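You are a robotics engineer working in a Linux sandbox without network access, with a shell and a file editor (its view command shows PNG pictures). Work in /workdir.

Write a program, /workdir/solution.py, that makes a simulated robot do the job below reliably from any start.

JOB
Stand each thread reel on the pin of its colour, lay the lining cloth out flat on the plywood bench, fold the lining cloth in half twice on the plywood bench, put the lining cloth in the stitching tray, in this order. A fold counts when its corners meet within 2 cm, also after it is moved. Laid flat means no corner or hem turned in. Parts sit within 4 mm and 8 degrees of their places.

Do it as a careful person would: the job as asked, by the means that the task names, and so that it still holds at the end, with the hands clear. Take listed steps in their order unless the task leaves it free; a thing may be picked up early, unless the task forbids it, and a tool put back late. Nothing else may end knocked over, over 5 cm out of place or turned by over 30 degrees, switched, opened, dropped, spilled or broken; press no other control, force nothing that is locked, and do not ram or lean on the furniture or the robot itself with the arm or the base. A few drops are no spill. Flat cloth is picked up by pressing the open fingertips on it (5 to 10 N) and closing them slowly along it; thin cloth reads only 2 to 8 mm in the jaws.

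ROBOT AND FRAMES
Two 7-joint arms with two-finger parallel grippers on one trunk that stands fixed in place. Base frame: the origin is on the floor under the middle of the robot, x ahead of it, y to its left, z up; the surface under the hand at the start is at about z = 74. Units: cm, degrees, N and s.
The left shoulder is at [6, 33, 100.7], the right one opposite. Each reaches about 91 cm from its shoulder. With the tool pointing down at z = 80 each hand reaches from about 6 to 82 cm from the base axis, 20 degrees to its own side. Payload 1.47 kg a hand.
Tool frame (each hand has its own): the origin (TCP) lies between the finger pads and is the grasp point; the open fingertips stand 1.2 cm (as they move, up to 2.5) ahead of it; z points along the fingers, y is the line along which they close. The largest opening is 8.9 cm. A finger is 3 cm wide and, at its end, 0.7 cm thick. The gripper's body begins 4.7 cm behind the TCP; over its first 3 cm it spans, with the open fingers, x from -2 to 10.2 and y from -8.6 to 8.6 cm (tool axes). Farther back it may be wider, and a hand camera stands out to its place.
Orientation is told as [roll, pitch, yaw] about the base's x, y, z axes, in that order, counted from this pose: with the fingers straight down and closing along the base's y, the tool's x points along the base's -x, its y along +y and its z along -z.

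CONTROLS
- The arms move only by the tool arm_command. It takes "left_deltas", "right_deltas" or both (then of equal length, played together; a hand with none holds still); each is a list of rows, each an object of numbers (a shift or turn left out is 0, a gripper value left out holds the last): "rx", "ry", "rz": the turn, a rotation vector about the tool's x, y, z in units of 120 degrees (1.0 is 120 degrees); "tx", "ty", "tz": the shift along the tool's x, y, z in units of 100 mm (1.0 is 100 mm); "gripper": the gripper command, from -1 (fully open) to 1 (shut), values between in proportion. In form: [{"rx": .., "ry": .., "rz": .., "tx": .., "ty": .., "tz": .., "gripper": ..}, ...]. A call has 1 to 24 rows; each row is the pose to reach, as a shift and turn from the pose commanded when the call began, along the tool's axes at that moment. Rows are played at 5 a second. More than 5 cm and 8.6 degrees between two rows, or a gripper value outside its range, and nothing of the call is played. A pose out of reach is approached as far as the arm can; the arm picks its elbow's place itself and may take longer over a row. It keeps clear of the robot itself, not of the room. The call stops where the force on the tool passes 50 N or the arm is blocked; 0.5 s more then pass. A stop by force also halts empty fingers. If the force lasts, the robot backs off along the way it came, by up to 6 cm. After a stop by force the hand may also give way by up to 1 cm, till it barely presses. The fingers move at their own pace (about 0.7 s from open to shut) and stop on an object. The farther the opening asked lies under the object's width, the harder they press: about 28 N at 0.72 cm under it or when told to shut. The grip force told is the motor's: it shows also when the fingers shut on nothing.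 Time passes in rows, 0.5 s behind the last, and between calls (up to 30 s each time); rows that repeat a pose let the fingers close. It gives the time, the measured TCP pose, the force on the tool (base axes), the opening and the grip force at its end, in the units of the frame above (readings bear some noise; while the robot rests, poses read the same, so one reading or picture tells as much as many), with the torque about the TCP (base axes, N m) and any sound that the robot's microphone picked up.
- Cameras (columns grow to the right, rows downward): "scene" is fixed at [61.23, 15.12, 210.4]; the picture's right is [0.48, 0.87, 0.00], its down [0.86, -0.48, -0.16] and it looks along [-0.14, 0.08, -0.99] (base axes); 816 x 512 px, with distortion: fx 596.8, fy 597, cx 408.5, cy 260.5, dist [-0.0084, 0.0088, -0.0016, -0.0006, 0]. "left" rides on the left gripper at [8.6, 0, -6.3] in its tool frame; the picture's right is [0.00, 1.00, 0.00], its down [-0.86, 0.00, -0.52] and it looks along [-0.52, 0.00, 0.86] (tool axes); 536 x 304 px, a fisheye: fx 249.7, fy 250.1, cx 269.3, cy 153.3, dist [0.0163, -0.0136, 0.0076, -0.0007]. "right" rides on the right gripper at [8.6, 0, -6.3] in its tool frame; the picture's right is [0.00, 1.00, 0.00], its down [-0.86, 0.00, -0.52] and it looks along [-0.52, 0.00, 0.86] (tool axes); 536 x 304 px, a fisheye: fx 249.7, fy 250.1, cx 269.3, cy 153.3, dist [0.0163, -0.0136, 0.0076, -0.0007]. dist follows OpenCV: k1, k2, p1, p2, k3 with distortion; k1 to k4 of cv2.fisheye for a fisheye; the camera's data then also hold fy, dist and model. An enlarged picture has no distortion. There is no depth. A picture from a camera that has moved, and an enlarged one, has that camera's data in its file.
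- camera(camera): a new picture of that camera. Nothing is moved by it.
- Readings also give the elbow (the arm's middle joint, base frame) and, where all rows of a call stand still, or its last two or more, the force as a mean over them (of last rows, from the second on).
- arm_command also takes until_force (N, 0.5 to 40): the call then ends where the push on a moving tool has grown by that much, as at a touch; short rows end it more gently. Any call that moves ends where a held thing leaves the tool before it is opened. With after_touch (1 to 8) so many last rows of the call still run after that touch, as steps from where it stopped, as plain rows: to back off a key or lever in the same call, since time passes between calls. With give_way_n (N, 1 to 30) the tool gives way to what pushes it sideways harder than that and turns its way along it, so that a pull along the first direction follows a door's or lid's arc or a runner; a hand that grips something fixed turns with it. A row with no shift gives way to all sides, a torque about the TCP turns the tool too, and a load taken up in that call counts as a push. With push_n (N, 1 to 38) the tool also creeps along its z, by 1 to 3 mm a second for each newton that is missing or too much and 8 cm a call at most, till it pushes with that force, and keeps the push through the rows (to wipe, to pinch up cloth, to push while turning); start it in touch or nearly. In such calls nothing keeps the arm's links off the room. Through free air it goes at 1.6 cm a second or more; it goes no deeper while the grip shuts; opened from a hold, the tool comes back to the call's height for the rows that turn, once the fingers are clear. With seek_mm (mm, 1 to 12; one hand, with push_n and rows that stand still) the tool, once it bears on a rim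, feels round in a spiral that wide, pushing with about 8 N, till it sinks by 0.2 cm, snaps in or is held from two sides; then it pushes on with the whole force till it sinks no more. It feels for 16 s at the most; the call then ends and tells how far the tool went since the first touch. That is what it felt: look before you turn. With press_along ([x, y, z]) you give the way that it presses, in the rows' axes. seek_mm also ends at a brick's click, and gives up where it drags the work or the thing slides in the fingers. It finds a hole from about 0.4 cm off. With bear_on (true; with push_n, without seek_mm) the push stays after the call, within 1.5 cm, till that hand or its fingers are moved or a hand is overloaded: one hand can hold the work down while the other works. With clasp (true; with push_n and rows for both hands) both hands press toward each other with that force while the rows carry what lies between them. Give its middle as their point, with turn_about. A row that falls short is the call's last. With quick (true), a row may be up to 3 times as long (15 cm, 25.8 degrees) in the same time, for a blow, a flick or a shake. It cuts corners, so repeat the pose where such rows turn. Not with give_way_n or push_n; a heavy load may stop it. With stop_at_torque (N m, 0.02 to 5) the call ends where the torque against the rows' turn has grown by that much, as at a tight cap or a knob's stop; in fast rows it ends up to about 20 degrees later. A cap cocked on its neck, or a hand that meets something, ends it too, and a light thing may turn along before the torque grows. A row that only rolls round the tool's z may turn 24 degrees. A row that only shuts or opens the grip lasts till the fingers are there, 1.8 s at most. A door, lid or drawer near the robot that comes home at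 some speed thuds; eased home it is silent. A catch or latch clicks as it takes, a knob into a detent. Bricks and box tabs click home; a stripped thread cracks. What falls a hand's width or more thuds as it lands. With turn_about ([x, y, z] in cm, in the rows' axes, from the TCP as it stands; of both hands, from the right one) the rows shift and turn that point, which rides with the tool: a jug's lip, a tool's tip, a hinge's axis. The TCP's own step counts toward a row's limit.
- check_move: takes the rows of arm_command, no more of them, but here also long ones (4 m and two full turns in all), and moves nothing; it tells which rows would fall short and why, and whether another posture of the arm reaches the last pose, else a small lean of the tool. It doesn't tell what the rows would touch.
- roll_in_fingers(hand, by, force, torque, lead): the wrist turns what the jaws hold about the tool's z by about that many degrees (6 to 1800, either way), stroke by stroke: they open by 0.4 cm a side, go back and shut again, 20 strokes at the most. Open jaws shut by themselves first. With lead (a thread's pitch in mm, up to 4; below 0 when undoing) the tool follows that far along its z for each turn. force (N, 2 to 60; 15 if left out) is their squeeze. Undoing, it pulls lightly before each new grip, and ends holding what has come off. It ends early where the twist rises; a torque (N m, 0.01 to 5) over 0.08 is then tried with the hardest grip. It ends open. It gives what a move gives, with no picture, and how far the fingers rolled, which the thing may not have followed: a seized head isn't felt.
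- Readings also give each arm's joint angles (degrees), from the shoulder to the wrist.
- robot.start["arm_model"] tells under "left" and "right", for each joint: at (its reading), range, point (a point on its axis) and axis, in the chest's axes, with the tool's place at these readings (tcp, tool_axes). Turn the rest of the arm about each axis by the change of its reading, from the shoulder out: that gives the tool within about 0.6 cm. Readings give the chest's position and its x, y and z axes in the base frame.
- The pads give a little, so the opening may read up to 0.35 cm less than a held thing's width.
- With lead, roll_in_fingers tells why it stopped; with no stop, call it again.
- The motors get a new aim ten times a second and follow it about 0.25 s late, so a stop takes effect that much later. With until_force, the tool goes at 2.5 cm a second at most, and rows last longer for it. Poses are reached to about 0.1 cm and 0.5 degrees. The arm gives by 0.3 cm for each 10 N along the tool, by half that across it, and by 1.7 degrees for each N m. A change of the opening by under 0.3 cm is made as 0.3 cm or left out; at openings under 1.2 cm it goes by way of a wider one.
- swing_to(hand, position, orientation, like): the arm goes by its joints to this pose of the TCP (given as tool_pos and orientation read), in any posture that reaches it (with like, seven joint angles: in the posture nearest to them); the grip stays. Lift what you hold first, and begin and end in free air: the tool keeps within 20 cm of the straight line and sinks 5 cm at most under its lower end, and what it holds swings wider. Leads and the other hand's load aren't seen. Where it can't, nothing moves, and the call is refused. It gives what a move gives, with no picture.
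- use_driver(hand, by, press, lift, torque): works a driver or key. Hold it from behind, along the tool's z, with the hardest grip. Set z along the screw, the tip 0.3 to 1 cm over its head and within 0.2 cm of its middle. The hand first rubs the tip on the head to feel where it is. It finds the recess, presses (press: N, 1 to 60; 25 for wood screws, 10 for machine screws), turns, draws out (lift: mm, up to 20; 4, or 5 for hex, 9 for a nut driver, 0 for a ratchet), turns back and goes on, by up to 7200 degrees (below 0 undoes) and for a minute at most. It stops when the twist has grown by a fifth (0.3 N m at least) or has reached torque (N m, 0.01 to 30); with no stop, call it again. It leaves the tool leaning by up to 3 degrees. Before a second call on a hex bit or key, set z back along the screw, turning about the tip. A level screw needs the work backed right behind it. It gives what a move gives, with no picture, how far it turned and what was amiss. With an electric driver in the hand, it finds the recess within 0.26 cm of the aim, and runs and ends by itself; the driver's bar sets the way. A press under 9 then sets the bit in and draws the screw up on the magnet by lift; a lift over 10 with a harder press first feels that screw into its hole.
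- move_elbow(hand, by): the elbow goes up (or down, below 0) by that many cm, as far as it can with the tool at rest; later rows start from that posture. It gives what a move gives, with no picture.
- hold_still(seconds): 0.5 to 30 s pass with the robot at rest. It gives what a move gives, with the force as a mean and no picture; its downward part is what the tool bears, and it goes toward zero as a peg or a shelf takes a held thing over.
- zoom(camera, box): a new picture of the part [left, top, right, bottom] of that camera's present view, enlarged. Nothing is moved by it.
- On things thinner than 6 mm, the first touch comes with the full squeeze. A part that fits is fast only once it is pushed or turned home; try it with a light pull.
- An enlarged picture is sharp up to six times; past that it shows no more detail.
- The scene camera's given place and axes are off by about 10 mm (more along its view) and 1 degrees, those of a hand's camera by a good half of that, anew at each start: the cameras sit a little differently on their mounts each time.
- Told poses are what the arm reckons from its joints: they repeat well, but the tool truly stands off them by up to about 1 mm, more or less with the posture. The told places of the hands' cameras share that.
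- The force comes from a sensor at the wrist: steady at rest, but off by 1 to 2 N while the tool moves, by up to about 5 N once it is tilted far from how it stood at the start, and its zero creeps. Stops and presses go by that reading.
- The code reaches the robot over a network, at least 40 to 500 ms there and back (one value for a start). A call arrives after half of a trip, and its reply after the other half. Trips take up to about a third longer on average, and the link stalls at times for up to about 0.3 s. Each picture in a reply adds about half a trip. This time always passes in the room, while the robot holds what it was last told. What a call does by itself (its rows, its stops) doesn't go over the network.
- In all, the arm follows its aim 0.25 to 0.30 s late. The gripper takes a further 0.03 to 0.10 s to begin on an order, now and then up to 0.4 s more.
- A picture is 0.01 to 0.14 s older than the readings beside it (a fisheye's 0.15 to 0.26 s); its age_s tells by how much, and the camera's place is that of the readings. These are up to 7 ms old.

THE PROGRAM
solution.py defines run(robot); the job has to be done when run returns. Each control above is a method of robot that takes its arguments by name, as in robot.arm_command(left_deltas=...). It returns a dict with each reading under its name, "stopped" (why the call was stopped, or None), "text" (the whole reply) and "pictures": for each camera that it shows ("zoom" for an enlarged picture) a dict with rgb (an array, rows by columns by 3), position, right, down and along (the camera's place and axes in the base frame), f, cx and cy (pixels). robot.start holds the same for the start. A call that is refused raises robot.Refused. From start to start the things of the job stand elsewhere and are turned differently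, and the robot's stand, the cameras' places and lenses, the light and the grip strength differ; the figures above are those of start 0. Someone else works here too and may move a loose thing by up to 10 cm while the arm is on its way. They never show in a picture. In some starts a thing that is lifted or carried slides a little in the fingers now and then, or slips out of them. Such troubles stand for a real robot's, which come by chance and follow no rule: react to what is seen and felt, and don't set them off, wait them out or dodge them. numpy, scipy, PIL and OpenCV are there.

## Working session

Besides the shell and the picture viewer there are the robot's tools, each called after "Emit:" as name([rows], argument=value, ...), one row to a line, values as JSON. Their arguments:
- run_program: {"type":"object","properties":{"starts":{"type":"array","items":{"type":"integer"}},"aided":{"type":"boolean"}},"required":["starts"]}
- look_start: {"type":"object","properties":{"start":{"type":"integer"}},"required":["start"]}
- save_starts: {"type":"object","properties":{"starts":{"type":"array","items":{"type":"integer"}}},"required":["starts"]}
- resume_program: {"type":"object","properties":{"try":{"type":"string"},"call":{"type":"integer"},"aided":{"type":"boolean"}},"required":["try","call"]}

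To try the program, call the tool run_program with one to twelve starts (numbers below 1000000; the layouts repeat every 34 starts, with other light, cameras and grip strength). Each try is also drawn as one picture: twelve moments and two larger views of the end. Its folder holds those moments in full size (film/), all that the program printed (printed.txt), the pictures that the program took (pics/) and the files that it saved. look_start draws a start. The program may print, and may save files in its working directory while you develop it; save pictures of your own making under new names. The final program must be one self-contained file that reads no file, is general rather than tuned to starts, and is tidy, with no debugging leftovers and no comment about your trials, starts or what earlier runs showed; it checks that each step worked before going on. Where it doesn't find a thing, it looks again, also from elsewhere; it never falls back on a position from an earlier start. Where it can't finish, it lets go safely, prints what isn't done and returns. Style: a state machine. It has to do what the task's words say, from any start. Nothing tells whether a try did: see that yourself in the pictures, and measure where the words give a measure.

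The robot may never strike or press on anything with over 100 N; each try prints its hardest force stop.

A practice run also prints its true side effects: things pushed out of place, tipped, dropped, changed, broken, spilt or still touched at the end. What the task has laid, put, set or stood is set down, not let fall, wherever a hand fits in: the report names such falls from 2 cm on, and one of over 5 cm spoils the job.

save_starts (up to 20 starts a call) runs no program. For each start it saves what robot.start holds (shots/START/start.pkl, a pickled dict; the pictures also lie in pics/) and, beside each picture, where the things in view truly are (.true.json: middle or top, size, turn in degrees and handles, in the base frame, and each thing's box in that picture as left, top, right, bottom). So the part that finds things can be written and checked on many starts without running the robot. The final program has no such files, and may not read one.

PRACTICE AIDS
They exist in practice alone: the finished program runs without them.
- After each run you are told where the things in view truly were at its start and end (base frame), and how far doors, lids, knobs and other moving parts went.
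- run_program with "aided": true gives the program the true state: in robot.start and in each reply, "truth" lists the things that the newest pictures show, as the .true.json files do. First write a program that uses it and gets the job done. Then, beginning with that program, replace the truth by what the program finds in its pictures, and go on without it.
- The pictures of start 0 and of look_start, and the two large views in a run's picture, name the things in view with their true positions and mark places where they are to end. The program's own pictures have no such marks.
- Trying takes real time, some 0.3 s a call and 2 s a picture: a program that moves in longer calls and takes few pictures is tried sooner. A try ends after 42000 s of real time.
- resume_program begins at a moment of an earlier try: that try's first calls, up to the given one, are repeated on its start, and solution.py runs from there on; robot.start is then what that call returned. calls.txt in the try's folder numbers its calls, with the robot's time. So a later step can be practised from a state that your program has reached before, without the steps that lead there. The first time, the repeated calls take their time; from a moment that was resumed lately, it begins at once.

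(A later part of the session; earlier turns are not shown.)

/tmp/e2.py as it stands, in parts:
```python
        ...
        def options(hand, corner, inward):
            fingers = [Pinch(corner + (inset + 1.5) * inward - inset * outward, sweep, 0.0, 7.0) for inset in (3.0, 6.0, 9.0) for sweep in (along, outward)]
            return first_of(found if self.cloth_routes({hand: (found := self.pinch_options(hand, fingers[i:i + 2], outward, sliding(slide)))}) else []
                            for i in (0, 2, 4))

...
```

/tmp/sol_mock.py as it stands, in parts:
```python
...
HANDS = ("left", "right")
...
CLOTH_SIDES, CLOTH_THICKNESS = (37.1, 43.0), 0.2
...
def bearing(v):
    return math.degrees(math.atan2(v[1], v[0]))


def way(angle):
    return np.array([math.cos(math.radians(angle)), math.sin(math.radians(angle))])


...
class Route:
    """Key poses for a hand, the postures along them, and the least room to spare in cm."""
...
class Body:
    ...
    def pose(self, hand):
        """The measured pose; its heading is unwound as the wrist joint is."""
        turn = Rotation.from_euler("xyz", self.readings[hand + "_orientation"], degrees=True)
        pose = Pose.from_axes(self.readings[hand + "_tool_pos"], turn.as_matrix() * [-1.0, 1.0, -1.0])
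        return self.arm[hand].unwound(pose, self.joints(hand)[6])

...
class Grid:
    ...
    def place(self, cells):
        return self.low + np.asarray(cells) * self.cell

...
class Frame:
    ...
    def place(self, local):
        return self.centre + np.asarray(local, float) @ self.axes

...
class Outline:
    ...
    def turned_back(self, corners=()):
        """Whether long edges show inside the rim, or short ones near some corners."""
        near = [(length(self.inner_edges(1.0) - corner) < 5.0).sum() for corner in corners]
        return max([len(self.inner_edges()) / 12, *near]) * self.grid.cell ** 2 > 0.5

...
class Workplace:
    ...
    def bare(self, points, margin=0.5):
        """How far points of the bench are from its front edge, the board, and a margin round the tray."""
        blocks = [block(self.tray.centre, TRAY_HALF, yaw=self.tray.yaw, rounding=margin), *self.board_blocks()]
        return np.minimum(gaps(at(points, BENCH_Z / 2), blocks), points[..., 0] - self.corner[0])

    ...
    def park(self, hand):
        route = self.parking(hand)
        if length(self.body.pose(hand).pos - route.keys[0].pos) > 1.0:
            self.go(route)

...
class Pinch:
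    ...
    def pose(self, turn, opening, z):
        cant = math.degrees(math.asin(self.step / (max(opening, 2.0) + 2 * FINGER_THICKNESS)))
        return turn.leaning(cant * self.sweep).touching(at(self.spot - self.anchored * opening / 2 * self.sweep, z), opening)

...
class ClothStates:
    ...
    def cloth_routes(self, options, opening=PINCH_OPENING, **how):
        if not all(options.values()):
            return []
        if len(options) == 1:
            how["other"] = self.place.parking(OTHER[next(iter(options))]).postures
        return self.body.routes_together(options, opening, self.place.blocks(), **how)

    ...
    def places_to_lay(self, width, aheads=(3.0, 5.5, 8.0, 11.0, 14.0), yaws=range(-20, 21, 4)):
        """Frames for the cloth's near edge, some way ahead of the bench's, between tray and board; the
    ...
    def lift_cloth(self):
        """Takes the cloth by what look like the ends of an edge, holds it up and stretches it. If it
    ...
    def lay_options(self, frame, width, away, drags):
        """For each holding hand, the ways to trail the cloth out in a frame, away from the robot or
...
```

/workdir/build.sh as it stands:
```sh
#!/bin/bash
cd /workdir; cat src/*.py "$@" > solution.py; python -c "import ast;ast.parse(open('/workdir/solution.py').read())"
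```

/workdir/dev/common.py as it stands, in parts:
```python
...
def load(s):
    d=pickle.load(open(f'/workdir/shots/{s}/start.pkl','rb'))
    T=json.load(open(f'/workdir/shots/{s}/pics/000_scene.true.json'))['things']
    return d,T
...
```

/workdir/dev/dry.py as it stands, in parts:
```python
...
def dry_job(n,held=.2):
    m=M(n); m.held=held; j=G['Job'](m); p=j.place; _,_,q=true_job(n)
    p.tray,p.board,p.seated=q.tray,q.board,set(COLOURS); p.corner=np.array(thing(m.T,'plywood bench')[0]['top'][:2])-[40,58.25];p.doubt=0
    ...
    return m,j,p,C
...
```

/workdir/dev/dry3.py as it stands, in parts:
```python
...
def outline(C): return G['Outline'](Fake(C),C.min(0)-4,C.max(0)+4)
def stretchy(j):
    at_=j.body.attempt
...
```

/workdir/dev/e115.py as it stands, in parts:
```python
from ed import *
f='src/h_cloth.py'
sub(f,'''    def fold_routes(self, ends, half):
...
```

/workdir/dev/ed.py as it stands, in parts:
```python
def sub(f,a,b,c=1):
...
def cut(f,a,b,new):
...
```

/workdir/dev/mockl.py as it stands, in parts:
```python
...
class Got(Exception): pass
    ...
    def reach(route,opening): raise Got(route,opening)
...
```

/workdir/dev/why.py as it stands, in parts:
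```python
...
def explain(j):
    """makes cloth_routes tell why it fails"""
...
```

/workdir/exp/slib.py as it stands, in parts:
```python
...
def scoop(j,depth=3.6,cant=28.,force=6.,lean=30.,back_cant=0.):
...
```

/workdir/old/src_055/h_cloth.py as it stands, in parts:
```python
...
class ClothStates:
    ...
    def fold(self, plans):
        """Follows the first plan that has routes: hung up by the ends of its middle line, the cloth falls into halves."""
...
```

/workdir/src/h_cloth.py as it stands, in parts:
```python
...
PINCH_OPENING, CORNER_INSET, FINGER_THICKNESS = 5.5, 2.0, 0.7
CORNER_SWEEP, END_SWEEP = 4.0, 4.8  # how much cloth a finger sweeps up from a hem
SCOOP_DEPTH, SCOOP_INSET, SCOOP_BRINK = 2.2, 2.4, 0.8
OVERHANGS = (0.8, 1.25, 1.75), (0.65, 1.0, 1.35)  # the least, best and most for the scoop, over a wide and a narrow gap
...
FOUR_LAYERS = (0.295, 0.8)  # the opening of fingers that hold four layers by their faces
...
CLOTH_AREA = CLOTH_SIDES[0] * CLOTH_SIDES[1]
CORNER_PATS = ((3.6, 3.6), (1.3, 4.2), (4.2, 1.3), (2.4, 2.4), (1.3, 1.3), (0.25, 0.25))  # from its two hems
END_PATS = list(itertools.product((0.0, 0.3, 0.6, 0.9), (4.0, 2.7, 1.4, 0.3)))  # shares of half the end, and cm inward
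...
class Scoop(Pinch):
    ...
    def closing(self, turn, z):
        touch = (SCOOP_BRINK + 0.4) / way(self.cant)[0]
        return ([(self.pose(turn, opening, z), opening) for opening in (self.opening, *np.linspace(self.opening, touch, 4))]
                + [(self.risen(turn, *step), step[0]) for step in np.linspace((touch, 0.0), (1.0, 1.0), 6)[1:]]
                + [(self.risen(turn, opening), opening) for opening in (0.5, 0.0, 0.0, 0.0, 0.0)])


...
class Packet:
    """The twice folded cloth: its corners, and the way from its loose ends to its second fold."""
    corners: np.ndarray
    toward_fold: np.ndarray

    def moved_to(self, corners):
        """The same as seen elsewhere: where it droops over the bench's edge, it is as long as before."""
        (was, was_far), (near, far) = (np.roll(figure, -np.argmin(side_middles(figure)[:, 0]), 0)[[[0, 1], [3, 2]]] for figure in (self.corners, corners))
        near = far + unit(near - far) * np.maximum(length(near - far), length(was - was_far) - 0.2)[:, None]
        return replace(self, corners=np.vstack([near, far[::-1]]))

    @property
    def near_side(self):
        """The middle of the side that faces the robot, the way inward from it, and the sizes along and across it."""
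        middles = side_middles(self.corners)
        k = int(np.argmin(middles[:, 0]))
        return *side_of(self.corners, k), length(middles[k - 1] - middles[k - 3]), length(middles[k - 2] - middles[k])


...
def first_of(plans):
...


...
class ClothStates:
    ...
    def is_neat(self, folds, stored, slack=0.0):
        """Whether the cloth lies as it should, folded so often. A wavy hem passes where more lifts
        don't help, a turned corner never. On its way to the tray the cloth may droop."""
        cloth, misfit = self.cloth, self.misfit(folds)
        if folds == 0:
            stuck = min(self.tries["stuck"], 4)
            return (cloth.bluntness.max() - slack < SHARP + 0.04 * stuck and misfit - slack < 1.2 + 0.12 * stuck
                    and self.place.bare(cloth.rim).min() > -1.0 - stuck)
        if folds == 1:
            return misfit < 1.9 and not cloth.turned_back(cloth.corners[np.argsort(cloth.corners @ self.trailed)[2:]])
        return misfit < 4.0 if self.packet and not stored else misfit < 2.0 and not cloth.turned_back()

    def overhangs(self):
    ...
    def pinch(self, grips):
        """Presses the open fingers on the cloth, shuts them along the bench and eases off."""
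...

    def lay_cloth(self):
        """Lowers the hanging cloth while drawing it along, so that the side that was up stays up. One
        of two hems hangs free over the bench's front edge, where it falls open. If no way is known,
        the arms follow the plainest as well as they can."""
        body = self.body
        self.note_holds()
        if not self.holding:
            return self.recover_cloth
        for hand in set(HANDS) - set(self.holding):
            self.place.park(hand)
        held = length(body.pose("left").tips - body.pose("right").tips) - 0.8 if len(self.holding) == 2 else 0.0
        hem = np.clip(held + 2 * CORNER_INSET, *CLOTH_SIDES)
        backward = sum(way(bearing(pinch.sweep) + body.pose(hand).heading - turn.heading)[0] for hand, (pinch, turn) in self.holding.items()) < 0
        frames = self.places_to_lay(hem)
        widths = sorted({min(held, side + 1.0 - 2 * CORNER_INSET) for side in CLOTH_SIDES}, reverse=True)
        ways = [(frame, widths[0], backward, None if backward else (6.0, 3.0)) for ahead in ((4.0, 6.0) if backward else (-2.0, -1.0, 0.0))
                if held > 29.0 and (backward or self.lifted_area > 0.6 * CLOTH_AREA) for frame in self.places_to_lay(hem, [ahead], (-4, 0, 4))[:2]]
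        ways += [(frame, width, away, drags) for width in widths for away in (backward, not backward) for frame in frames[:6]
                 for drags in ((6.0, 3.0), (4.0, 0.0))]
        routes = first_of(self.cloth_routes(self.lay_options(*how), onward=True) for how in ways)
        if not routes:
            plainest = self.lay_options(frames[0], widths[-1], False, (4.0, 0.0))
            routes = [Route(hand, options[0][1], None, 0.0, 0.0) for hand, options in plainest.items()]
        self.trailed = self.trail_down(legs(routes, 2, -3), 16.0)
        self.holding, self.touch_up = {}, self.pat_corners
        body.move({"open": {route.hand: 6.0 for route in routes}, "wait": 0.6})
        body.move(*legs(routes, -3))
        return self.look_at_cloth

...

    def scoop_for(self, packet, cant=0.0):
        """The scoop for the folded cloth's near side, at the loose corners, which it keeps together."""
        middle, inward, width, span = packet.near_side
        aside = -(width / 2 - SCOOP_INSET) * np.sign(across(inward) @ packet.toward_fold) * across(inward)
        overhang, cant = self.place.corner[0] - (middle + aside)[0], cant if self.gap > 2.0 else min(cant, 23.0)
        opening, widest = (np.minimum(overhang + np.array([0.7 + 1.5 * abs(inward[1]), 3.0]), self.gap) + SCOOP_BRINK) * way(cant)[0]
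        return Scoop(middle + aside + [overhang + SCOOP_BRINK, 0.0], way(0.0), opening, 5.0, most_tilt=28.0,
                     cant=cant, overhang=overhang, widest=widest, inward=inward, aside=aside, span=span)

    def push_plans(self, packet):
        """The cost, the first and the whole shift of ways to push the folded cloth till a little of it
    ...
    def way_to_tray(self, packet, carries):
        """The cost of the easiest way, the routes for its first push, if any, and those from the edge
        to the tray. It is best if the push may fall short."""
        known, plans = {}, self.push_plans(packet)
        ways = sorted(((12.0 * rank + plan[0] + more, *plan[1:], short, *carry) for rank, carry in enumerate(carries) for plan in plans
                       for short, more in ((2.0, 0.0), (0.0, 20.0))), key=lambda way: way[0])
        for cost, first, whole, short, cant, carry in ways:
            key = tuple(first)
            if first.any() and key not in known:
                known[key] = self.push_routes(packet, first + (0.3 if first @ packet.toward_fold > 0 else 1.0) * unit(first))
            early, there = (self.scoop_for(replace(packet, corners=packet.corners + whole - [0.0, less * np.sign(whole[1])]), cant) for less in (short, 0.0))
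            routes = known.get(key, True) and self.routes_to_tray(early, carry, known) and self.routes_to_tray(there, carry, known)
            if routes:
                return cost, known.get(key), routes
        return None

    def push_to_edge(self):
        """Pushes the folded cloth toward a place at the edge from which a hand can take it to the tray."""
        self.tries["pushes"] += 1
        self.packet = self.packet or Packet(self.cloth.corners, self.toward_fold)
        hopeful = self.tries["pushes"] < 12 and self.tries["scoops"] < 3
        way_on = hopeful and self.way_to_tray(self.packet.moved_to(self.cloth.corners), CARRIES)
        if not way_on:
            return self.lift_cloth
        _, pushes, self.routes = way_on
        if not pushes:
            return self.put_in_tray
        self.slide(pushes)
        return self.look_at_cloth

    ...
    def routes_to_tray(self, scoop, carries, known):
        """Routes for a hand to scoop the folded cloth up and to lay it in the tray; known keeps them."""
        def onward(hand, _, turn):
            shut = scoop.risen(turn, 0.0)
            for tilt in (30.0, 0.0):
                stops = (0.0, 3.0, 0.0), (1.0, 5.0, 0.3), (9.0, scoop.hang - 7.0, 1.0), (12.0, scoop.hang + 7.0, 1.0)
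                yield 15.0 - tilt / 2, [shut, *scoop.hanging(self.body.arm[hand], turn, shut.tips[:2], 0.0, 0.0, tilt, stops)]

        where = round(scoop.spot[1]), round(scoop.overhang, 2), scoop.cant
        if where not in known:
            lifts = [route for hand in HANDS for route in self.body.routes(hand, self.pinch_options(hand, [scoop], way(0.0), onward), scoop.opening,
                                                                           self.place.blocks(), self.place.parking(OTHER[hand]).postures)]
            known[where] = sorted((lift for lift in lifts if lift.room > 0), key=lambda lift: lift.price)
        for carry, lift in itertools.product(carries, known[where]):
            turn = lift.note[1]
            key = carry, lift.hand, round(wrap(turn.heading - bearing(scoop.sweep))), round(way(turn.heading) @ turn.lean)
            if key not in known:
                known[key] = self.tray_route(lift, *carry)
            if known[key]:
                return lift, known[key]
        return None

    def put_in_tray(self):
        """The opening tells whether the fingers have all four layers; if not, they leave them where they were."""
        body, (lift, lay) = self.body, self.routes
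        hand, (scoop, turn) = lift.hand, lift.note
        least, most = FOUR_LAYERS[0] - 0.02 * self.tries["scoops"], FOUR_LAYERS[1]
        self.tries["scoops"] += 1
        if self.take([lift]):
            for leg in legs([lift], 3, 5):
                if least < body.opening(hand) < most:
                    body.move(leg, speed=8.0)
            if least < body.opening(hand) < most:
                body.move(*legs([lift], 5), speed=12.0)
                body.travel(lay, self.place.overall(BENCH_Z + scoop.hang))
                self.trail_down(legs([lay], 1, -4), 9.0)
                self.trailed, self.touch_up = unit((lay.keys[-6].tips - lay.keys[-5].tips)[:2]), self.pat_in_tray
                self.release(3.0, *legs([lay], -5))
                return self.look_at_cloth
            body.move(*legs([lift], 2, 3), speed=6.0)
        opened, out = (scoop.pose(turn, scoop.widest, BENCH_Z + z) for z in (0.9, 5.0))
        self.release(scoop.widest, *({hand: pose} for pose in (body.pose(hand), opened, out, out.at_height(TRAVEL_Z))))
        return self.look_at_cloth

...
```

View /workdir/tmp/a.png

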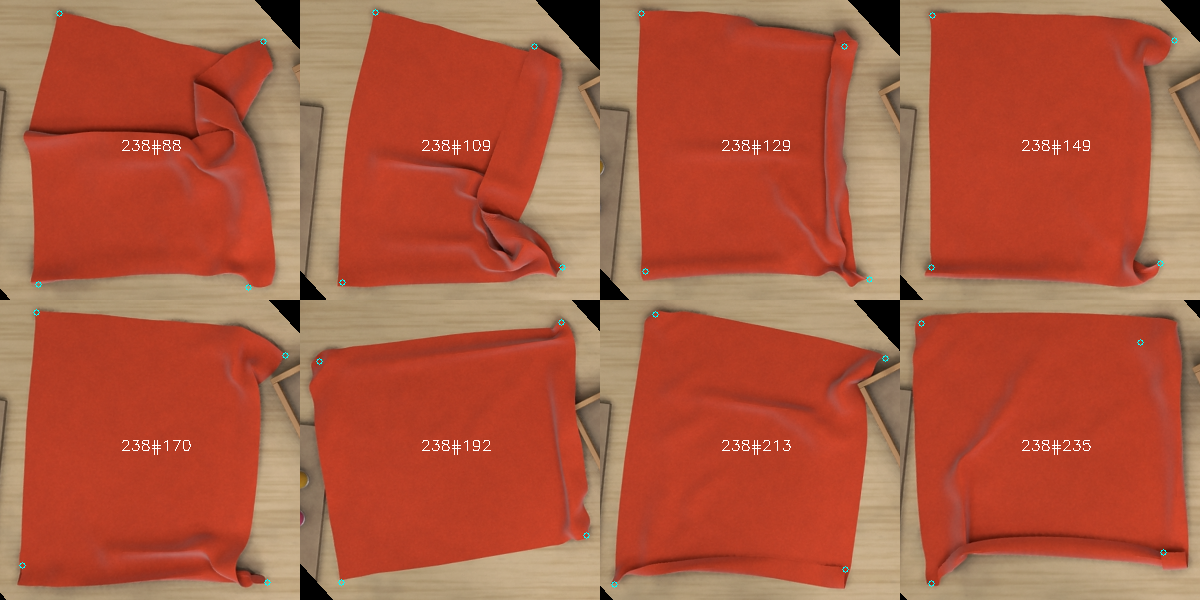

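```bash
cd /workdir/dev; cat why.py; grep -n "def dry_job" -A32 *.py | cut -d- -f3- | head -50; python - <<'EOF'
import json,glob
for n in range(34):
    f=glob.glob(f'/workdir/shots/{n}/pics/*scene*.true.json')[0]; T=json.load(open(f)); T=T if isinstance(T,list) else T.get('things',T)
    o={t['name']:t for t in T[::-1]}
    g=lambda k:[round(v) for v in (o[k].get('centre') or o[k].get('top'))[:2]] if k in o else None
    print(n,g('plywood bench'),g('stitching tray'),g('reel board'),end=' | ')
EOF
```

```text
from dry3 import *
def explain(j):
    """makes cloth_routes tell why it fails"""
    body=j.body; cr=j.cloth_routes
    def routes(options,*a,**how):
        R=cr(options,*a,**how); s=[]
        if not all(options.values()): print('    no grip',[h for h,o in options.items() if not o]); return R
        counts=G['leg_counts'](itertools.chain(*options.values())); ends=np.cumsum([0,*counts]); ok={}
        for h,o in options.items():
            arm=body.arm[h]; first,reached=arm.solve([x[1][0] for x in o]*3,np.repeat(G['SWIVELS'],len(o))); oo=list(itertools.compress(o*3,reached))
            if how.get('onward'): oo=o; first=np.tile(body.joints(h),(len(o),1)); reached=np.ones(len(o),bool)
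            post,_=arm.follow(first[reached],[G['between'](x[1],counts) for x in oo])
            pos=np.array([[p.pos for p in [x[1][0]]+G['between'](x[1],counts)] for x in oo])
            tcp=arm.tool(*arm.links(post.reshape(-1,7)))[0].reshape(pos.shape)
            good=(length(tcp-pos)<.3); rng=arm.in_range(post); room=body.room(h,post,a[0] if a else 5.5,j.place.blocks())
            def far(m): return np.where(m.all(1),ends[-1]+1,np.argmin(m,1))
            f=np.minimum(np.minimum(far(good),far(rng)),far(room>0)); b=f.argmax(); ok[h]=post[f>ends[-1]]
            if f[b]>ends[-1]: s.append(f'{h} ok {len(ok[h])}')
            else: i=f[b]; s.append(f'{h} fails leg {np.searchsorted(ends,i)} at {pos[b,i].round()} reach {good[b,i]:d} range {rng[b,i]:d} {post[b,i].round()} room {room[b,i]:.1f}')
        if not R and all(len(v) for v in ok.values()) and len(ok)==2:
            A=[G['apart'](body.arm['left'].balls(a,5.5),body.arm['right'].balls(b,5.5)) for a in ok['left'][:25] for b in ok['right'][:25]]
            a=max(A,key=min); s.append(f'apart {a.min():.1f} leg {np.searchsorted(ends,a.argmin())}')
        print('   ',*s,'FOUND' if R else '',sep=' | '); return R
    j.cloth_routes=routes
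dry.py:23:def dry_job(n,held=.2):
    m=M(n); m.held=held; j=G['Job'](m); p=j.place; _,_,q=true_job(n)
    p.tray,p.board,p.seated=q.tray,q.board,set(COLOURS); p.corner=np.array(thing(m.T,'plywood bench')[0]['top'][:2])-[40,58.25];p.doubt=0
    f=j.places_to_lay(37.1)[0]; C=at(f.place([[0,18.5],[0,-18.5],[43,-18.5],[43,18.5]]),74.1)
    m.r['truth']=[dict(name='lining cloth',own_corners=C.tolist(),lies_open=1,top_z=74.3)]
    return m,j,p,C
if __name__=='__main__':
    m,j,p,C=dry_job(1); print(j.fold_cloth()); print(open('trials.jsonl').read()[:900])
0 [60, 31] [53, 1] [40, 68] | 1 [60, 1] [50, -31] [40, 41] | 2 [64, -4] [63, -34] [46, 34] | 3 [60, 1] [56, -29] [39, 39] | 4 [64, 6] [67, -17] [46, 45] | 5 [60, 1] [68, -28] [39, 40] | 6 [60, 1] [41, -35] [38, 42] | 7 [60, -9] [51, -32] [40, 32] | 8 [64, -4] [60, -33] [42, 36] | 9 [64, -4] [56, -36] [44, 35] | 10 [60, 1] [53, -29] [41, 43] | 11 [60, 1] [53, -28] [39, 42] | 12 [64, -4] [72, -32] [42, 38] | 13 [64, 6] [56, -24] [47, 44] | 14 [64, 6] [72, -23] [43, 44] | 15 [60, -9] [51, -33] [38, 31] | 16 [64, -4] [60, -32] [45, 37] | 17 [64, -4] [50, -32] [44, 36] | 18 [64, -4] [63, -32] [46, 33] | 19 [64, 6] [56, -28] [47, 46] | 20 [64, 1] [54, -32] [46, 39] | 21 [64, 6] [59, -24] [47, 45] | 22 [64, -4] [54, -37] [43, 33] | 23 [60, -9] [48, -38] [38, 29] | 24 [64, -4] [64, -30] [43, 36] | 25 [60, -4] [62, -40] [42, 36] | 26 [64, 6] [58, -26] [44, 46] | 27 [64, -4] [54, -26] [42, 37] | 28 [60, 6] [61, -24] [42, 44] | 29 [60, 1] [54, -31] [41, 39] | 30 [60, 6] [54, -22] [38, 45] | 31 [64, -9] [56, -36] [43, 32] | 32 [64, 16] [53, -11] [47, 54] | 33 [64, 6] [59, -24] [43, 47] | 
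```

```bash
cd /workdir/dev; ../build.sh exp/dbg.py; cp ../solution.py /tmp/sol_mock.py; cat > dry23.py <<'EOF'
from why import *
n=int(sys.argv[1]); m,j,p,C0=dry_job(n,.3); C=C0[:,:2]; stretchy(j)
j.cloth=outline(C); park(p); j.lift_cloth(); print({h:(j.body.pose(h).pos,round(j.body.pose(h).heading)) for h in HANDS})
explain(j); hem=37.1
print([(f.centre.round(),f.yaw) for f in j.places_to_lay(hem)])
for width in (30.,):
  for ah,yaws in ((-2,(-4,0,4)),(-2,(8,12)),(3,(0,4,8)),(3,(-12,-8))):
    f=j.places_to_lay(hem,[ah],yaws)[0]
    for drags in ((6,3),(4,0),(1,0)):
        print(f.centre.round(),f.yaw,drags,p.bare(np.maximum(f.place(G['spread_out'](hem)),[30,-99])).min().round(1),end=''); j.cloth_routes(j.lay_options(f,width,False,drags),onward=True)
  for ah in (4,6):
    f=j.places_to_lay(hem,[ah],(-4,0,4))[0]; print('away',f.centre.round(),f.yaw,end=''); j.cloth_routes(j.lay_options(f,width,True,None),onward=True)
EOF
time SOL=/tmp/sol_mock.py timeout 100 python dry23.py 0 | cut -c1-250
```

```text
{'left': (array([ 51.06,  58.7 , 124.65]), 90), 'right': (array([ 50.33,  26.37, 124.74]), -90)}
[(array([28., 43.]), 0), (array([30., 40.]), 8), (array([34., 42.]), 4), (array([25., 39.]), 8), (array([34., 45.]), -4), (array([22., 43.]), 0), (array([25., 42.]), 4), (array([34., 39.]), 12), (array([30., 46.]), -8), (array([28., 37.]), 12), (arra
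[18. 43.] 0 (6, 3) 0.3    | right ok 3 | left ok 10 | apart -6.9 leg 8 | 
[18. 43.] 0 (4, 0) 0.3    | right ok 8 | left ok 11 | apart -2.3 leg 9 | 
[18. 43.] 0 (1, 0) 0.3    | right ok 8 | left ok 11 | apart -1.6 leg 9 | 
[18. 38.] 8 (6, 3) 0.3    | right fails leg 2 at [ 72.  29. 118.] reach 0 range 1 [ 43.  71.   0.  24.  -1.  -5. 126.] room 4.2 | left ok 8 | 
[18. 38.] 8 (4, 0) 0.3    | right ok 8 | left ok 8 | FOUND
[18. 38.] 8 (1, 0) 0.3    | right ok 12 | left ok 8 | FOUND
[22. 43.] 0 (6, 3) 0.5    | right fails leg 2 at [ 72.  27. 118.] reach 0 range 0 [ 42.  73.  -2.  16.   1.   5. 133.] room 4.2 | left ok 12 | 
[22. 43.] 0 (4, 0) 0.5    | right ok 4 | left ok 12 | apart -2.3 leg 7 | 
[22. 43.] 0 (1, 0) 0.5    | right ok 8 | left ok 12 | apart -1.4 leg 9 | 
[22. 47.] -8 (6, 3) -0.8    | right fails leg 6 at [25. 32. 80.] reach 1 range 0 [ 71.  47.   2.  78.   2.  49. 169.] room 4.2 | left ok 14 | 
[22. 47.] -8 (4, 0) -0.8    | right ok 4 | left ok 14 | apart -3.3 leg 9 | 
[22. 47.] -8 (1, 0) -0.8    | right ok 4 | left ok 14 | apart -3.3 leg 9 | 
away [24. 41.] 4    | right fails leg 5 at [58. 28. 83.] reach 0 range 0 [ 46.  93.   6.  -7.   8.  81. 131.] room 3.0 | left ok 9 | 
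away [26. 43.] 0    | right fails leg 5 at [47. 28. 93.] reach 0 range 1 [ 50.  60.   5.  34.  10.  80. 141.] room 4.2 | left ok 9 | 
real	0m8.208s
user	0m8.103s
sys	0m0.195s
```

```bash
cd /workdir/dev; cat > e116.py <<'EOF'
from ed import *
f='src/h_cloth.py'
sub(f,'''    def lay_cloth(self):
        """Lowers the hanging cloth while drawing it along, so that the side that was up stays up. One
        of two hems hangs free over the bench's front edge, where it falls open. If no way is known,
        the arms follow the plainest as well as they can."""''','''    def lay_ways(self, held, backward):
        """Ways to lay a cloth that is held so wide, the best first: those by which a hem comes to hang
        free over the bench's front edge, where it falls open. The last ones need the least reach."""
        hem, ways = np.clip(held + 2 * CORNER_INSET, *CLOTH_SIDES), []
        widths = sorted({min(held, side + 1.0 - 2 * CORNER_INSET) for side in CLOTH_SIDES}, reverse=True)
        if held > 29.0 and (backward or self.lifted_area > 0.6 * CLOTH_AREA):
            ways = [(frame, widths[0], backward, drags) for ahead, yaw, drags in (DRAPED_LAYS if backward else OVERHANGING_LAYS)
                    for frame in self.places_to_lay(hem, [ahead], (-yaw, 0, yaw))[:2]]
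        frames = self.places_to_lay(hem)[:6]
        ways += [(frame, width, away, drags) for width in widths for away in (backward, not backward) for frame in frames for drags in DRAGS[:2]]
        return ways + [(frame, widths[-1], False, DRAGS[2]) for frame in self.places_to_lay(hem, [3.0])[:4]]

    def lay_cloth(self):
        """Lowers the hanging cloth while drawing it along, so that the side that was up stays up. If no
        way is known, the arms follow the plainest as well as they can."""''')
cut(f,'''        hem = np.clip(held + 2 * CORNER_INSET, *CLOTH_SIDES)
        backward = sum(''','''            routes = [Route(hand, options[0][1]''','''        backward = sum(way(bearing(pinch.sweep) + body.pose(hand).heading - turn.heading)[0] for hand, (pinch, turn) in self.holding.items()) < 0
        ways = self.lay_ways(held, backward)
        routes = first_of(self.cloth_routes(self.lay_options(*how), onward=True) for how in ways)
        if not routes:
            plainest = self.lay_options(*ways[-4])
''')
sub(f,'''CORNER_PATS =''','''DRAGS = (6.0, 3.0), (4.0, 0.0), (2.0, 0.0)
# Ways to lay the cloth at the bench's front edge: how far ahead of it, how far askew, and the drags.
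OVERHANGING_LAYS = (-2.0, 4, DRAGS[0]), (-1.0, 4, DRAGS[0]), (0.0, 4, DRAGS[0]), (-2.0, 4, DRAGS[1]), (-2.0, 8, DRAGS[1])
DRAPED_LAYS = (4.0, 4, None), (6.0, 4, None)
CORNER_PATS =''')
# scoop
sub(f,"SCOOP_DEPTH, SCOOP_INSET, SCOOP_BRINK = 2.2, 2.4, 0.8","SCOOP_DEPTH, SCOOP_INSET, SCOOP_BRINK = 2.2, 2.4, 0.9")
sub(f,"touch = (SCOOP_BRINK + 0.4) /","touch = (SCOOP_BRINK + 0.3) /")
sub(f,'''    def scoop_for(self, packet, cant=0.0):
        """The scoop for the folded cloth's near side, at the loose corners, which it keeps together."""
        middle, inward, width, span = packet.near_side
''','''    def scoop_for(self, packet, cant=0.0, most_tilt=0.0):
        """The scoop for the folded cloth's near side, at the loose corners, which it keeps together.
        After each miss it reaches a little farther in."""
        middle, inward, width, span = packet.near_side
        brink = SCOOP_BRINK + 0.15 * self.tries["scoops"]
''')
sub(f,"self.gap) + SCOOP_BRINK) * way(cant)[0]","self.gap) + brink) * way(cant)[0]")
sub(f,"[overhang + SCOOP_BRINK, 0.0], way(0.0), opening, 5.0, most_tilt=28.0,","[overhang + brink, 0.0], way(0.0), opening, 5.0, most_tilt=most_tilt,")
sub(f,'''It is best if the push may fall short."""
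        known, plans = {}, self.push_plans(packet)
        ways = sorted(((12.0 * rank + plan[0] + more, *plan[1:], short, *carry) for rank, carry in enumerate(carries) for plan in plans
                       for short, more in ((2.0, 0.0), (0.0, 20.0))), key=lambda way: way[0])
        for cost, first, whole, short, cant, carry in ways:''','''It is best if the push may fall short, and the scoop's fingertips are level."""
        known, plans = {}, self.push_plans(packet)
        tilts = (7.0, 0.0), (28.0, 15.0 if self.gap > 2.0 else 70.0)
        ways = sorted(((12.0 * rank + plan[0] + 10.0 * (2.0 - short) + more, *plan[1:], short, tilt, *carry) for rank, carry in enumerate(carries)
                       for plan in plans for short in (2.0, 0.0) for tilt, more in tilts), key=lambda way: way[0])
        for cost, first, whole, short, tilt, cant, carry in ways:''')
sub(f,"less * np.sign(whole[1])]), cant) for","less * np.sign(whole[1])]), cant, tilt) for")
sub(f,"round(scoop.overhang, 2), scoop.cant\n","round(scoop.overhang, 2), scoop.cant, scoop.most_tilt\n")
sub(f,'''        least, most = FOUR_LAYERS[0] - 0.02 * self.tries["scoops"], FOUR_LAYERS[1]
''','''        least, most = FOUR_LAYERS
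''')
# final check
sub(f,'''        return misfit < 4.0 if self.packet and not stored else misfit < 2.0 and not cloth.turned_back()
''','''        if self.packet and not stored:
            return misfit < 4.0
        shrunk = self.packet and cloth.area < 0.94 * self.packet.area
        return misfit < 2.0 and not cloth.turned_back() and not shrunk
''')
sub(f,'''    """The twice folded cloth: its corners, and the way from its loose ends to its second fold."""
    corners: np.ndarray
    toward_fold: np.ndarray
''','''    """The twice folded cloth: its corners, the way from its loose ends to its second fold, and its area."""
    corners: np.ndarray
    toward_fold: np.ndarray
    area: float = CLOTH_AREA / 4
''')
sub(f,"Packet(self.cloth.corners, self.toward_fold)","Packet(self.cloth.corners, self.toward_fold, self.cloth.area)")
EOF
cat ed.py; PYTHONPATH=. python e116.py; sed -n '/def lay_cloth/,/return self.look_at_cloth/p' ../src/h_cloth.py; ../build.sh exp/dbg.py; cp ../solution.py /tmp/sol_mock.py; cat > dry24.py <<'EOF'
from why import *
for n in map(int,sys.argv[1:]):
  for small in (0,1):
    m,j,p,C0=dry_job(n,.3); C=C0[:,:2]; stretchy(j)
    j.cloth=outline(C); park(p); j.lift_cloth(); t=time.process_time()
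    if small: j.lifted_area=400
    lo=j.lay_options; H=[]; j.lay_options=lambda *a:(H.append(a),lo(*a))[1]
    cr=j.cloth_routes; R=[]; j.cloth_routes=lambda *a,**k:(R.append(cr(*a,**k)),R[-1])[1]
    j.lay_cloth(); print(n,small,len(H),H[-1],bool(R[-1]),time.process_time()-t)
EOF
(SOL=/tmp/sol_mock.py timeout 50 python dry24.py 0 | cut -c1-250) & SOL=/tmp/sol_mock.py FIRST="(0,)" timeout 50 python dry12.py 25 15 6; wait
```

```text
def sub(f,a,b,c=1):
    f='/workdir/'+f; s=open(f).read(); assert a in s,(f,a); open(f,'w').write(s.replace(a,b,c))
def cut(f,a,b,new):
    f='/workdir/'+f; s=open(f).read(); i=s.index(a); j=s.index(b,i) if b else len(s); open(f,'w').write(s[:i]+new+s[j:])
    def lay_cloth(self):
        """Lowers the hanging cloth while drawing it along, so that the side that was up stays up. If no
        way is known, the arms follow the plainest as well as they can."""
        body = self.body
        self.note_holds()
        if not self.holding:
            return self.recover_cloth
        for hand in set(HANDS) - set(self.holding):
            self.place.park(hand)
        held = length(body.pose("left").tips - body.pose("right").tips) - 0.8 if len(self.holding) == 2 else 0.0
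        backward = sum(way(bearing(pinch.sweep) + body.pose(hand).heading - turn.heading)[0] for hand, (pinch, turn) in self.holding.items()) < 0
        ways = self.lay_ways(held, backward)
        routes = first_of(self.cloth_routes(self.lay_options(*how), onward=True) for how in ways)
        if not routes:
            plainest = self.lay_options(*ways[-4])
            routes = [Route(hand, options[0][1], None, 0.0, 0.0) for hand, options in plainest.items()]
        self.trailed = self.trail_down(legs(routes, 2, -3), 16.0)
        self.holding, self.touch_up = {}, self.pat_corners
        body.move({"open": {route.hand: 6.0 for route in routes}, "wait": 0.6})
        body.move(*legs(routes, -3))
        return self.look_at_cloth
25 | 20 | patlrrl(2s) | f1D n1 [32.  0.]/90 free2(1s) | f2 14 r l7 room0.9 L31 s5 | p[-3. 12.]o8 | D23 r l0 room0.9 y-4 (0, 45, 0) L0 s3 r0.7(3s)
0 0 10 (Frame(centre=array([17.5 , 38.45]), yaw=8), np.float64(30.217206431433038), np.False_, (4.0, 0.0)) True 2.6945972790000003
0 1 26 (Frame(centre=array([22.5 , 39.45]), yaw=8), np.float64(30.217206431433038), False, (2.0, 0.0)) True 4.52667831
15 | 20 | patlrrl(2s) | f1D n1 [32.  3.]/90 free2(1s) | f2 14 r l16 room0.8 L22 s5 | p[-3. 12.]o8 | D23 r l7 room1.0 y-1 (0, 45, 0) L7 s3 r1.4(3s)
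6 | 20 | patlrrl(3s) | f1D n1 [32.  6.]/90 free2(1s) | f2 14 r l0 room1.0 L15 s5 | p[-3. 12.]o8 | D23 r l7 room0.5 y2 (0, 45, 0) L7 s0 r1.3(3s)
```

```bash
cd /workdir/dev; cat > e117.py <<'EOF'
from ed import *
f='src/h_cloth.py'
sub(f,"self.places_to_lay(hem, [3.0])[:4]]","self.places_to_lay(hem, [3.0])[:4] + frames[:1]]")
sub(f,"ways[-4]","ways[-1]")
EOF
PYTHONPATH=. python e117.py; ../build.sh exp/dbg.py; cp ../solution.py /tmp/sol_mock.py
(SOL=/tmp/sol_mock.py FIRST="(0,)" nohup python dry12.py 0 1 2 3 4 5 7 8 9 10 11 12 13 14 16 > /tmp/m1.txt 2>&1 &) ; (SOL=/tmp/sol_mock.py FIRST="(0,)" nohup python dry12.py 17 18 19 20 21 22 23 24 26 27 28 29 30 31 32 33 > /tmp/m2.txt 2>&1 &)
awk '/STATE pat_ends/{n++} n==1' ../runs/114_start253/log.txt | sed -n '18,50p' | cut -c1-200; echo; awk '/STATE fold_once/{n++} n==2' ../runs/114_start243/log.txt | head -18 | cut -c1-240; python lk.py 114 253#140 253#167 253#177 253#236 243#168 243#284 247#172 247#189 247#213 247#231 247#250 247#268 size=250 cols=6
```

```text
      C 21.4,-15.6,74.9 20.3,-14.2,74.1 20.7,-15.3,74.5 20.9,-15.7,74.5 0.26 75.9
  #164 [408.5s real 743 cpu 17] arm_c  L [ 21.5  -15.25  90.94] h2 l[ 0. -0.] w0.0 F[-0.1 -0.4  0.2] T[0.06 0.01 0.01]
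      C 21.4,-15.6,74.9 20.3,-14.2,74.1 20.7,-15.3,74.5 20.9,-15.7,74.5 0.26 75.9
STATE look_at_cloth
  #165 [412.3s real 746 cpu 17] swing  L [ 35.56  38.18 101.  ] h-5 l[-0. -0.] w0.0 F[-0.1 -0.4 -0.2] T[ 0.06 -0.01  0.  ] dq 136 off 0.3
  #166 camera scene
  #167 zoom scene
  MISFIT 21.50 15.60 0.60 bare -0.6
  LOOK #167 area 412 sides [18.7  21.5  18.74 22.01] uneven 0.6 folds 2 stuck 0 (0.26, [[21.4, -15.6, 74.9], [20.3, -14.2, 74.1], [20.7, -15.3, 74.5], [20.9, -15.7, 74.5]])
STATE push_to_edge
  #168 [417.8s real 753 cpu 18] swing  L [ 33.51 -17.83  90.97] h-87 l[-0.  0.] w0.0 F[ 0.  -0.3 -0.2] T[-0.01 -0.06 -0.  ] dq 118 off 2.3
  #169 [419.1s real 754 cpu 18] arm_c  L [ 33.45 -17.88  82.71] h-87 l[ 0. -0.] w7.97 F[-0.1 -0.8 -0.1] T[ 0.02 -0.1   0.01]
      C 21.4,-15.6,74.9 20.3,-14.2,74.1 20.7,-15.3,74.5 20.9,-15.7,74.5 0.26 75.9
  #170 [422.2s real 756 cpu 18] arm_c {'until_force': 15.0} L [ 33.42 -17.77  77.17] h-87 l[ 0. -0.] w7.97 F[-0.3 -0.2  0.2] T[ 0.03 -0.03  0.01]
      C 21.4,-15.6,74.9 20.3,-14.2,74.1 20.7,-15.3,74.5 20.9,-15.7,74.5 0.26 75.9
  #171 [423.7s real 757 cpu 18] arm_c  L [ 33.45 -17.86  75.62] h-87 l[-0.  0.] w7.99 F[-0.6  0.4  2.2] T[ 0.11 -0.03 -0.04]
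      C 21.4,-15.6,74.9 20.3,-14.2,74.1 20.7,-15.3,74.5 20.9,-15.7,74.5 0.26 75.9
  #172 [424.8s real 758 cpu 18] arm_c  L [ 33.48 -17.86  75.59] h-87 l[-0.  0.] w8.04 F[-0.5  0.8  3.6] T[ 0.11 -0.03 -0.03]
      C 21.4,-15.6,74.9 20.3,-14.2,74.1 20.7,-15.3,74.5 20.9,-15.7,74.5 0.26 75.9
  #173 [428.3s real 770 cpu 18] arm_c  L [31.24 -8.62 75.58] h-88 l[-0. -0.] w8.04 F[ 0.1 -2.7  4.2] T[0.17 0.07 0.11]
      C 20.8,-10.2,74.6 20.0,-9.9,74.1 20.5,-10.3,74.2 20.5,-10.3,74.5 0.22 77.4
  #174 [430.0s real 776 cpu 18] arm_c  L [31.26 -8.46 90.8 ] h-87 l[-0. -0.] w7.97 F[ 0.1 -0.5 -0.5] T[-0.03 -0.08 -0.  ]
      C 20.1,-10.9,74.7 20.2,-10.3,74.1 20.3,-11.1,74.2 19.9,-11.0,74.5 0.25 76.5
STATE look_at_cloth
  #175 [433.4s real 778 cpu 18] swing  L [ 35.58  38.2  100.99] h-5 l[-0. -0.] w7.97 F[ 0.2 -0.2 -0.4] T[ 0.02 -0.04 -0.  ] dq 114 off 0.5
  #176 camera scene
  #177 zoom scene
  MISFIT 21.45 15.55 1.80 bare -2.2
  LOOK #177 area 387 sides [17.94 21.55 16.75 22.5 ] uneven 0.8 folds 2 stuck 0 (0.25, [[20.1, -10.9, 74.7], [20.2, -10.3, 74.1], [20.3, -11.1, 74.2], [19.9, -11.0, 74.5]])
STATE push_to_edge
STATE put_in_tray
  #178 [438.8s real 784 cpu 19] swing  R [18.35 -7.54 90.97] h90 l[23. -7.] w2.95 F[-0.1 -0.4  1. ] T[0.04 0.08 0.01] dq 137 off 2.5
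  #179 [440.1s real 785 cpu 19] arm_c  R [18.41 -7.49 83.29] h90 l[23. -7.] w2.16 F[-0.3 -0.4  0.4] T[-0.01  0.09  0.01]

STATE fold_once
  #285 [779.6s real 1757 cpu 28] swing  R [47.28 -0.34 90.93] h-86 l[-1. 16.] w0.0 F[-0.5  0.  -0.6] T[ 0.08 -0.02  0.01] dq 121 off 1.7
  #286 [783.8s real 1760 cpu 28] swing  L [44.84 32.05 91.05] h94 l[-2. 28.] w0.0 F[-1.2  0.2  0.1] T[-0.11 -0.08 -0.02] dq 140 off 3.3
  #287 [785.4s real 1762 cpu 28] arm_c  L [44.71 32.   83.63] h95 l[-2. 28.] w5.0 F[-1.3 -0.2  0. ] T[-0.14 -0.03 -0.03] R [47.26 -0.47 83.56] h-86 l[-1. 16.] w5.0 F[-0.6  0.2 -0.3] T[0.09 0.03 0.  ]
      C 66.1,37.2,74.3 68.9,0.6,74.1 26.0,-4.0,74.3 23.3,32.5,74.1 1.0 75.0
  #288 [789.3s real 1764 cpu 28] arm_c {'until_force': 15.0} L [44.91 32.1  78.54] h94 l[-2. 28.] w5.0 F[-1.  -0.1 -0.2] T[-0.09 -0.02 -0.02] R [47.3  -0.47 78.38] h-86 l[-1. 16.] w5.0 F[-0.6  0.2 -0.3] T[0.08 0.03 0.01]
      C 66.1,37.2,74.3 68.9,0.6,74.1 26.0,-4.0,74.3 23.3,32.5,74.1 1.0 75.0
  #289 [791.0s real 1766 cpu 28] arm_c  L [44.86 32.09 76.72] h94 l[-2. 28.] w5.0 F[-0.5  0.2  2.7] T[-0.11 -0.02 -0.03] R [47.31 -0.49 76.72] h-86 l[-1. 16.] w5.04 F[-0.3 -0.4  2.8] T[0.09 0.06 0.01]
      C 66.1,37.2,74.3 68.9,0.6,74.1 26.0,-4.0,74.3 23.3,32.5,74.1 1.0 75.0
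  #290 [792.2s real 1769 cpu 28] arm_c  L [44.9  32.08 76.7 ] h94 l[-2. 28.] w5.04 F[-2.1  1.   9.2] T[-0.04 -0.01 -0.03] R [47.32 -0.48 76.7 ] h-86 l[-1. 16.] w5.08 F[-2.1 -1.7  8.8] T[-0.05  0.15  0.03]
      C 66.1,37.2,74.3 68.9,0.6,74.1 26.0,-4.0,74.3 23.3,32.5,74.1 1.0 75.0
  #291 [794.6s real 1775 cpu 28] arm_c  L [44.96 31.98 76.85] h94 l[-2. 28.] w3.76 F[-1.1  0.1  1. ] T[-0.13 -0.04 -0.03] R [47.35 -0.41 76.86] h-86 l[-1. 15.] w3.96 F[-1.2 -0.3  1.8] T[0.08 0.05 0.02]
        stopped in row 4 (left hand): the held thing left the tool; the commanded pose is now the measured one
      C 65.8,37.4,74.3 68.6,0.3,74.1 26.6,-4.3,74.3 23.4,32.3,74.1 0.99 75.2
  #292 [797.3s real 1783 cpu 28] arm_c  L [44.97 31.99 77.17] h94 l[-2. 28.] w0.0 F[-1.2  0.  -0.3] T[-0.13 -0.03 -0.02] R [47.45 -0.39 77.39] h-86 l[-1. 16.] w0.2 F[-0.2  0.7  2.2] T[ 0.11 -0.01  0.  ]
      C 66.1,36.5,74.3 66.5,-0.8,74.1 28.3,-4.9,74.3 23.3,31.4,74.1 0.95 75.8
  PINCH right spot [47.21  0.13] in -176 ridge True open 5.0 F 10.0 h-86 lean [-1. 16.] -> w 0.2
  PINCH left spot [44.72 33.11] in -176 ridge True open 5.0 F 10.0 h94 lean [-2. 28.] -> w 0.0
```

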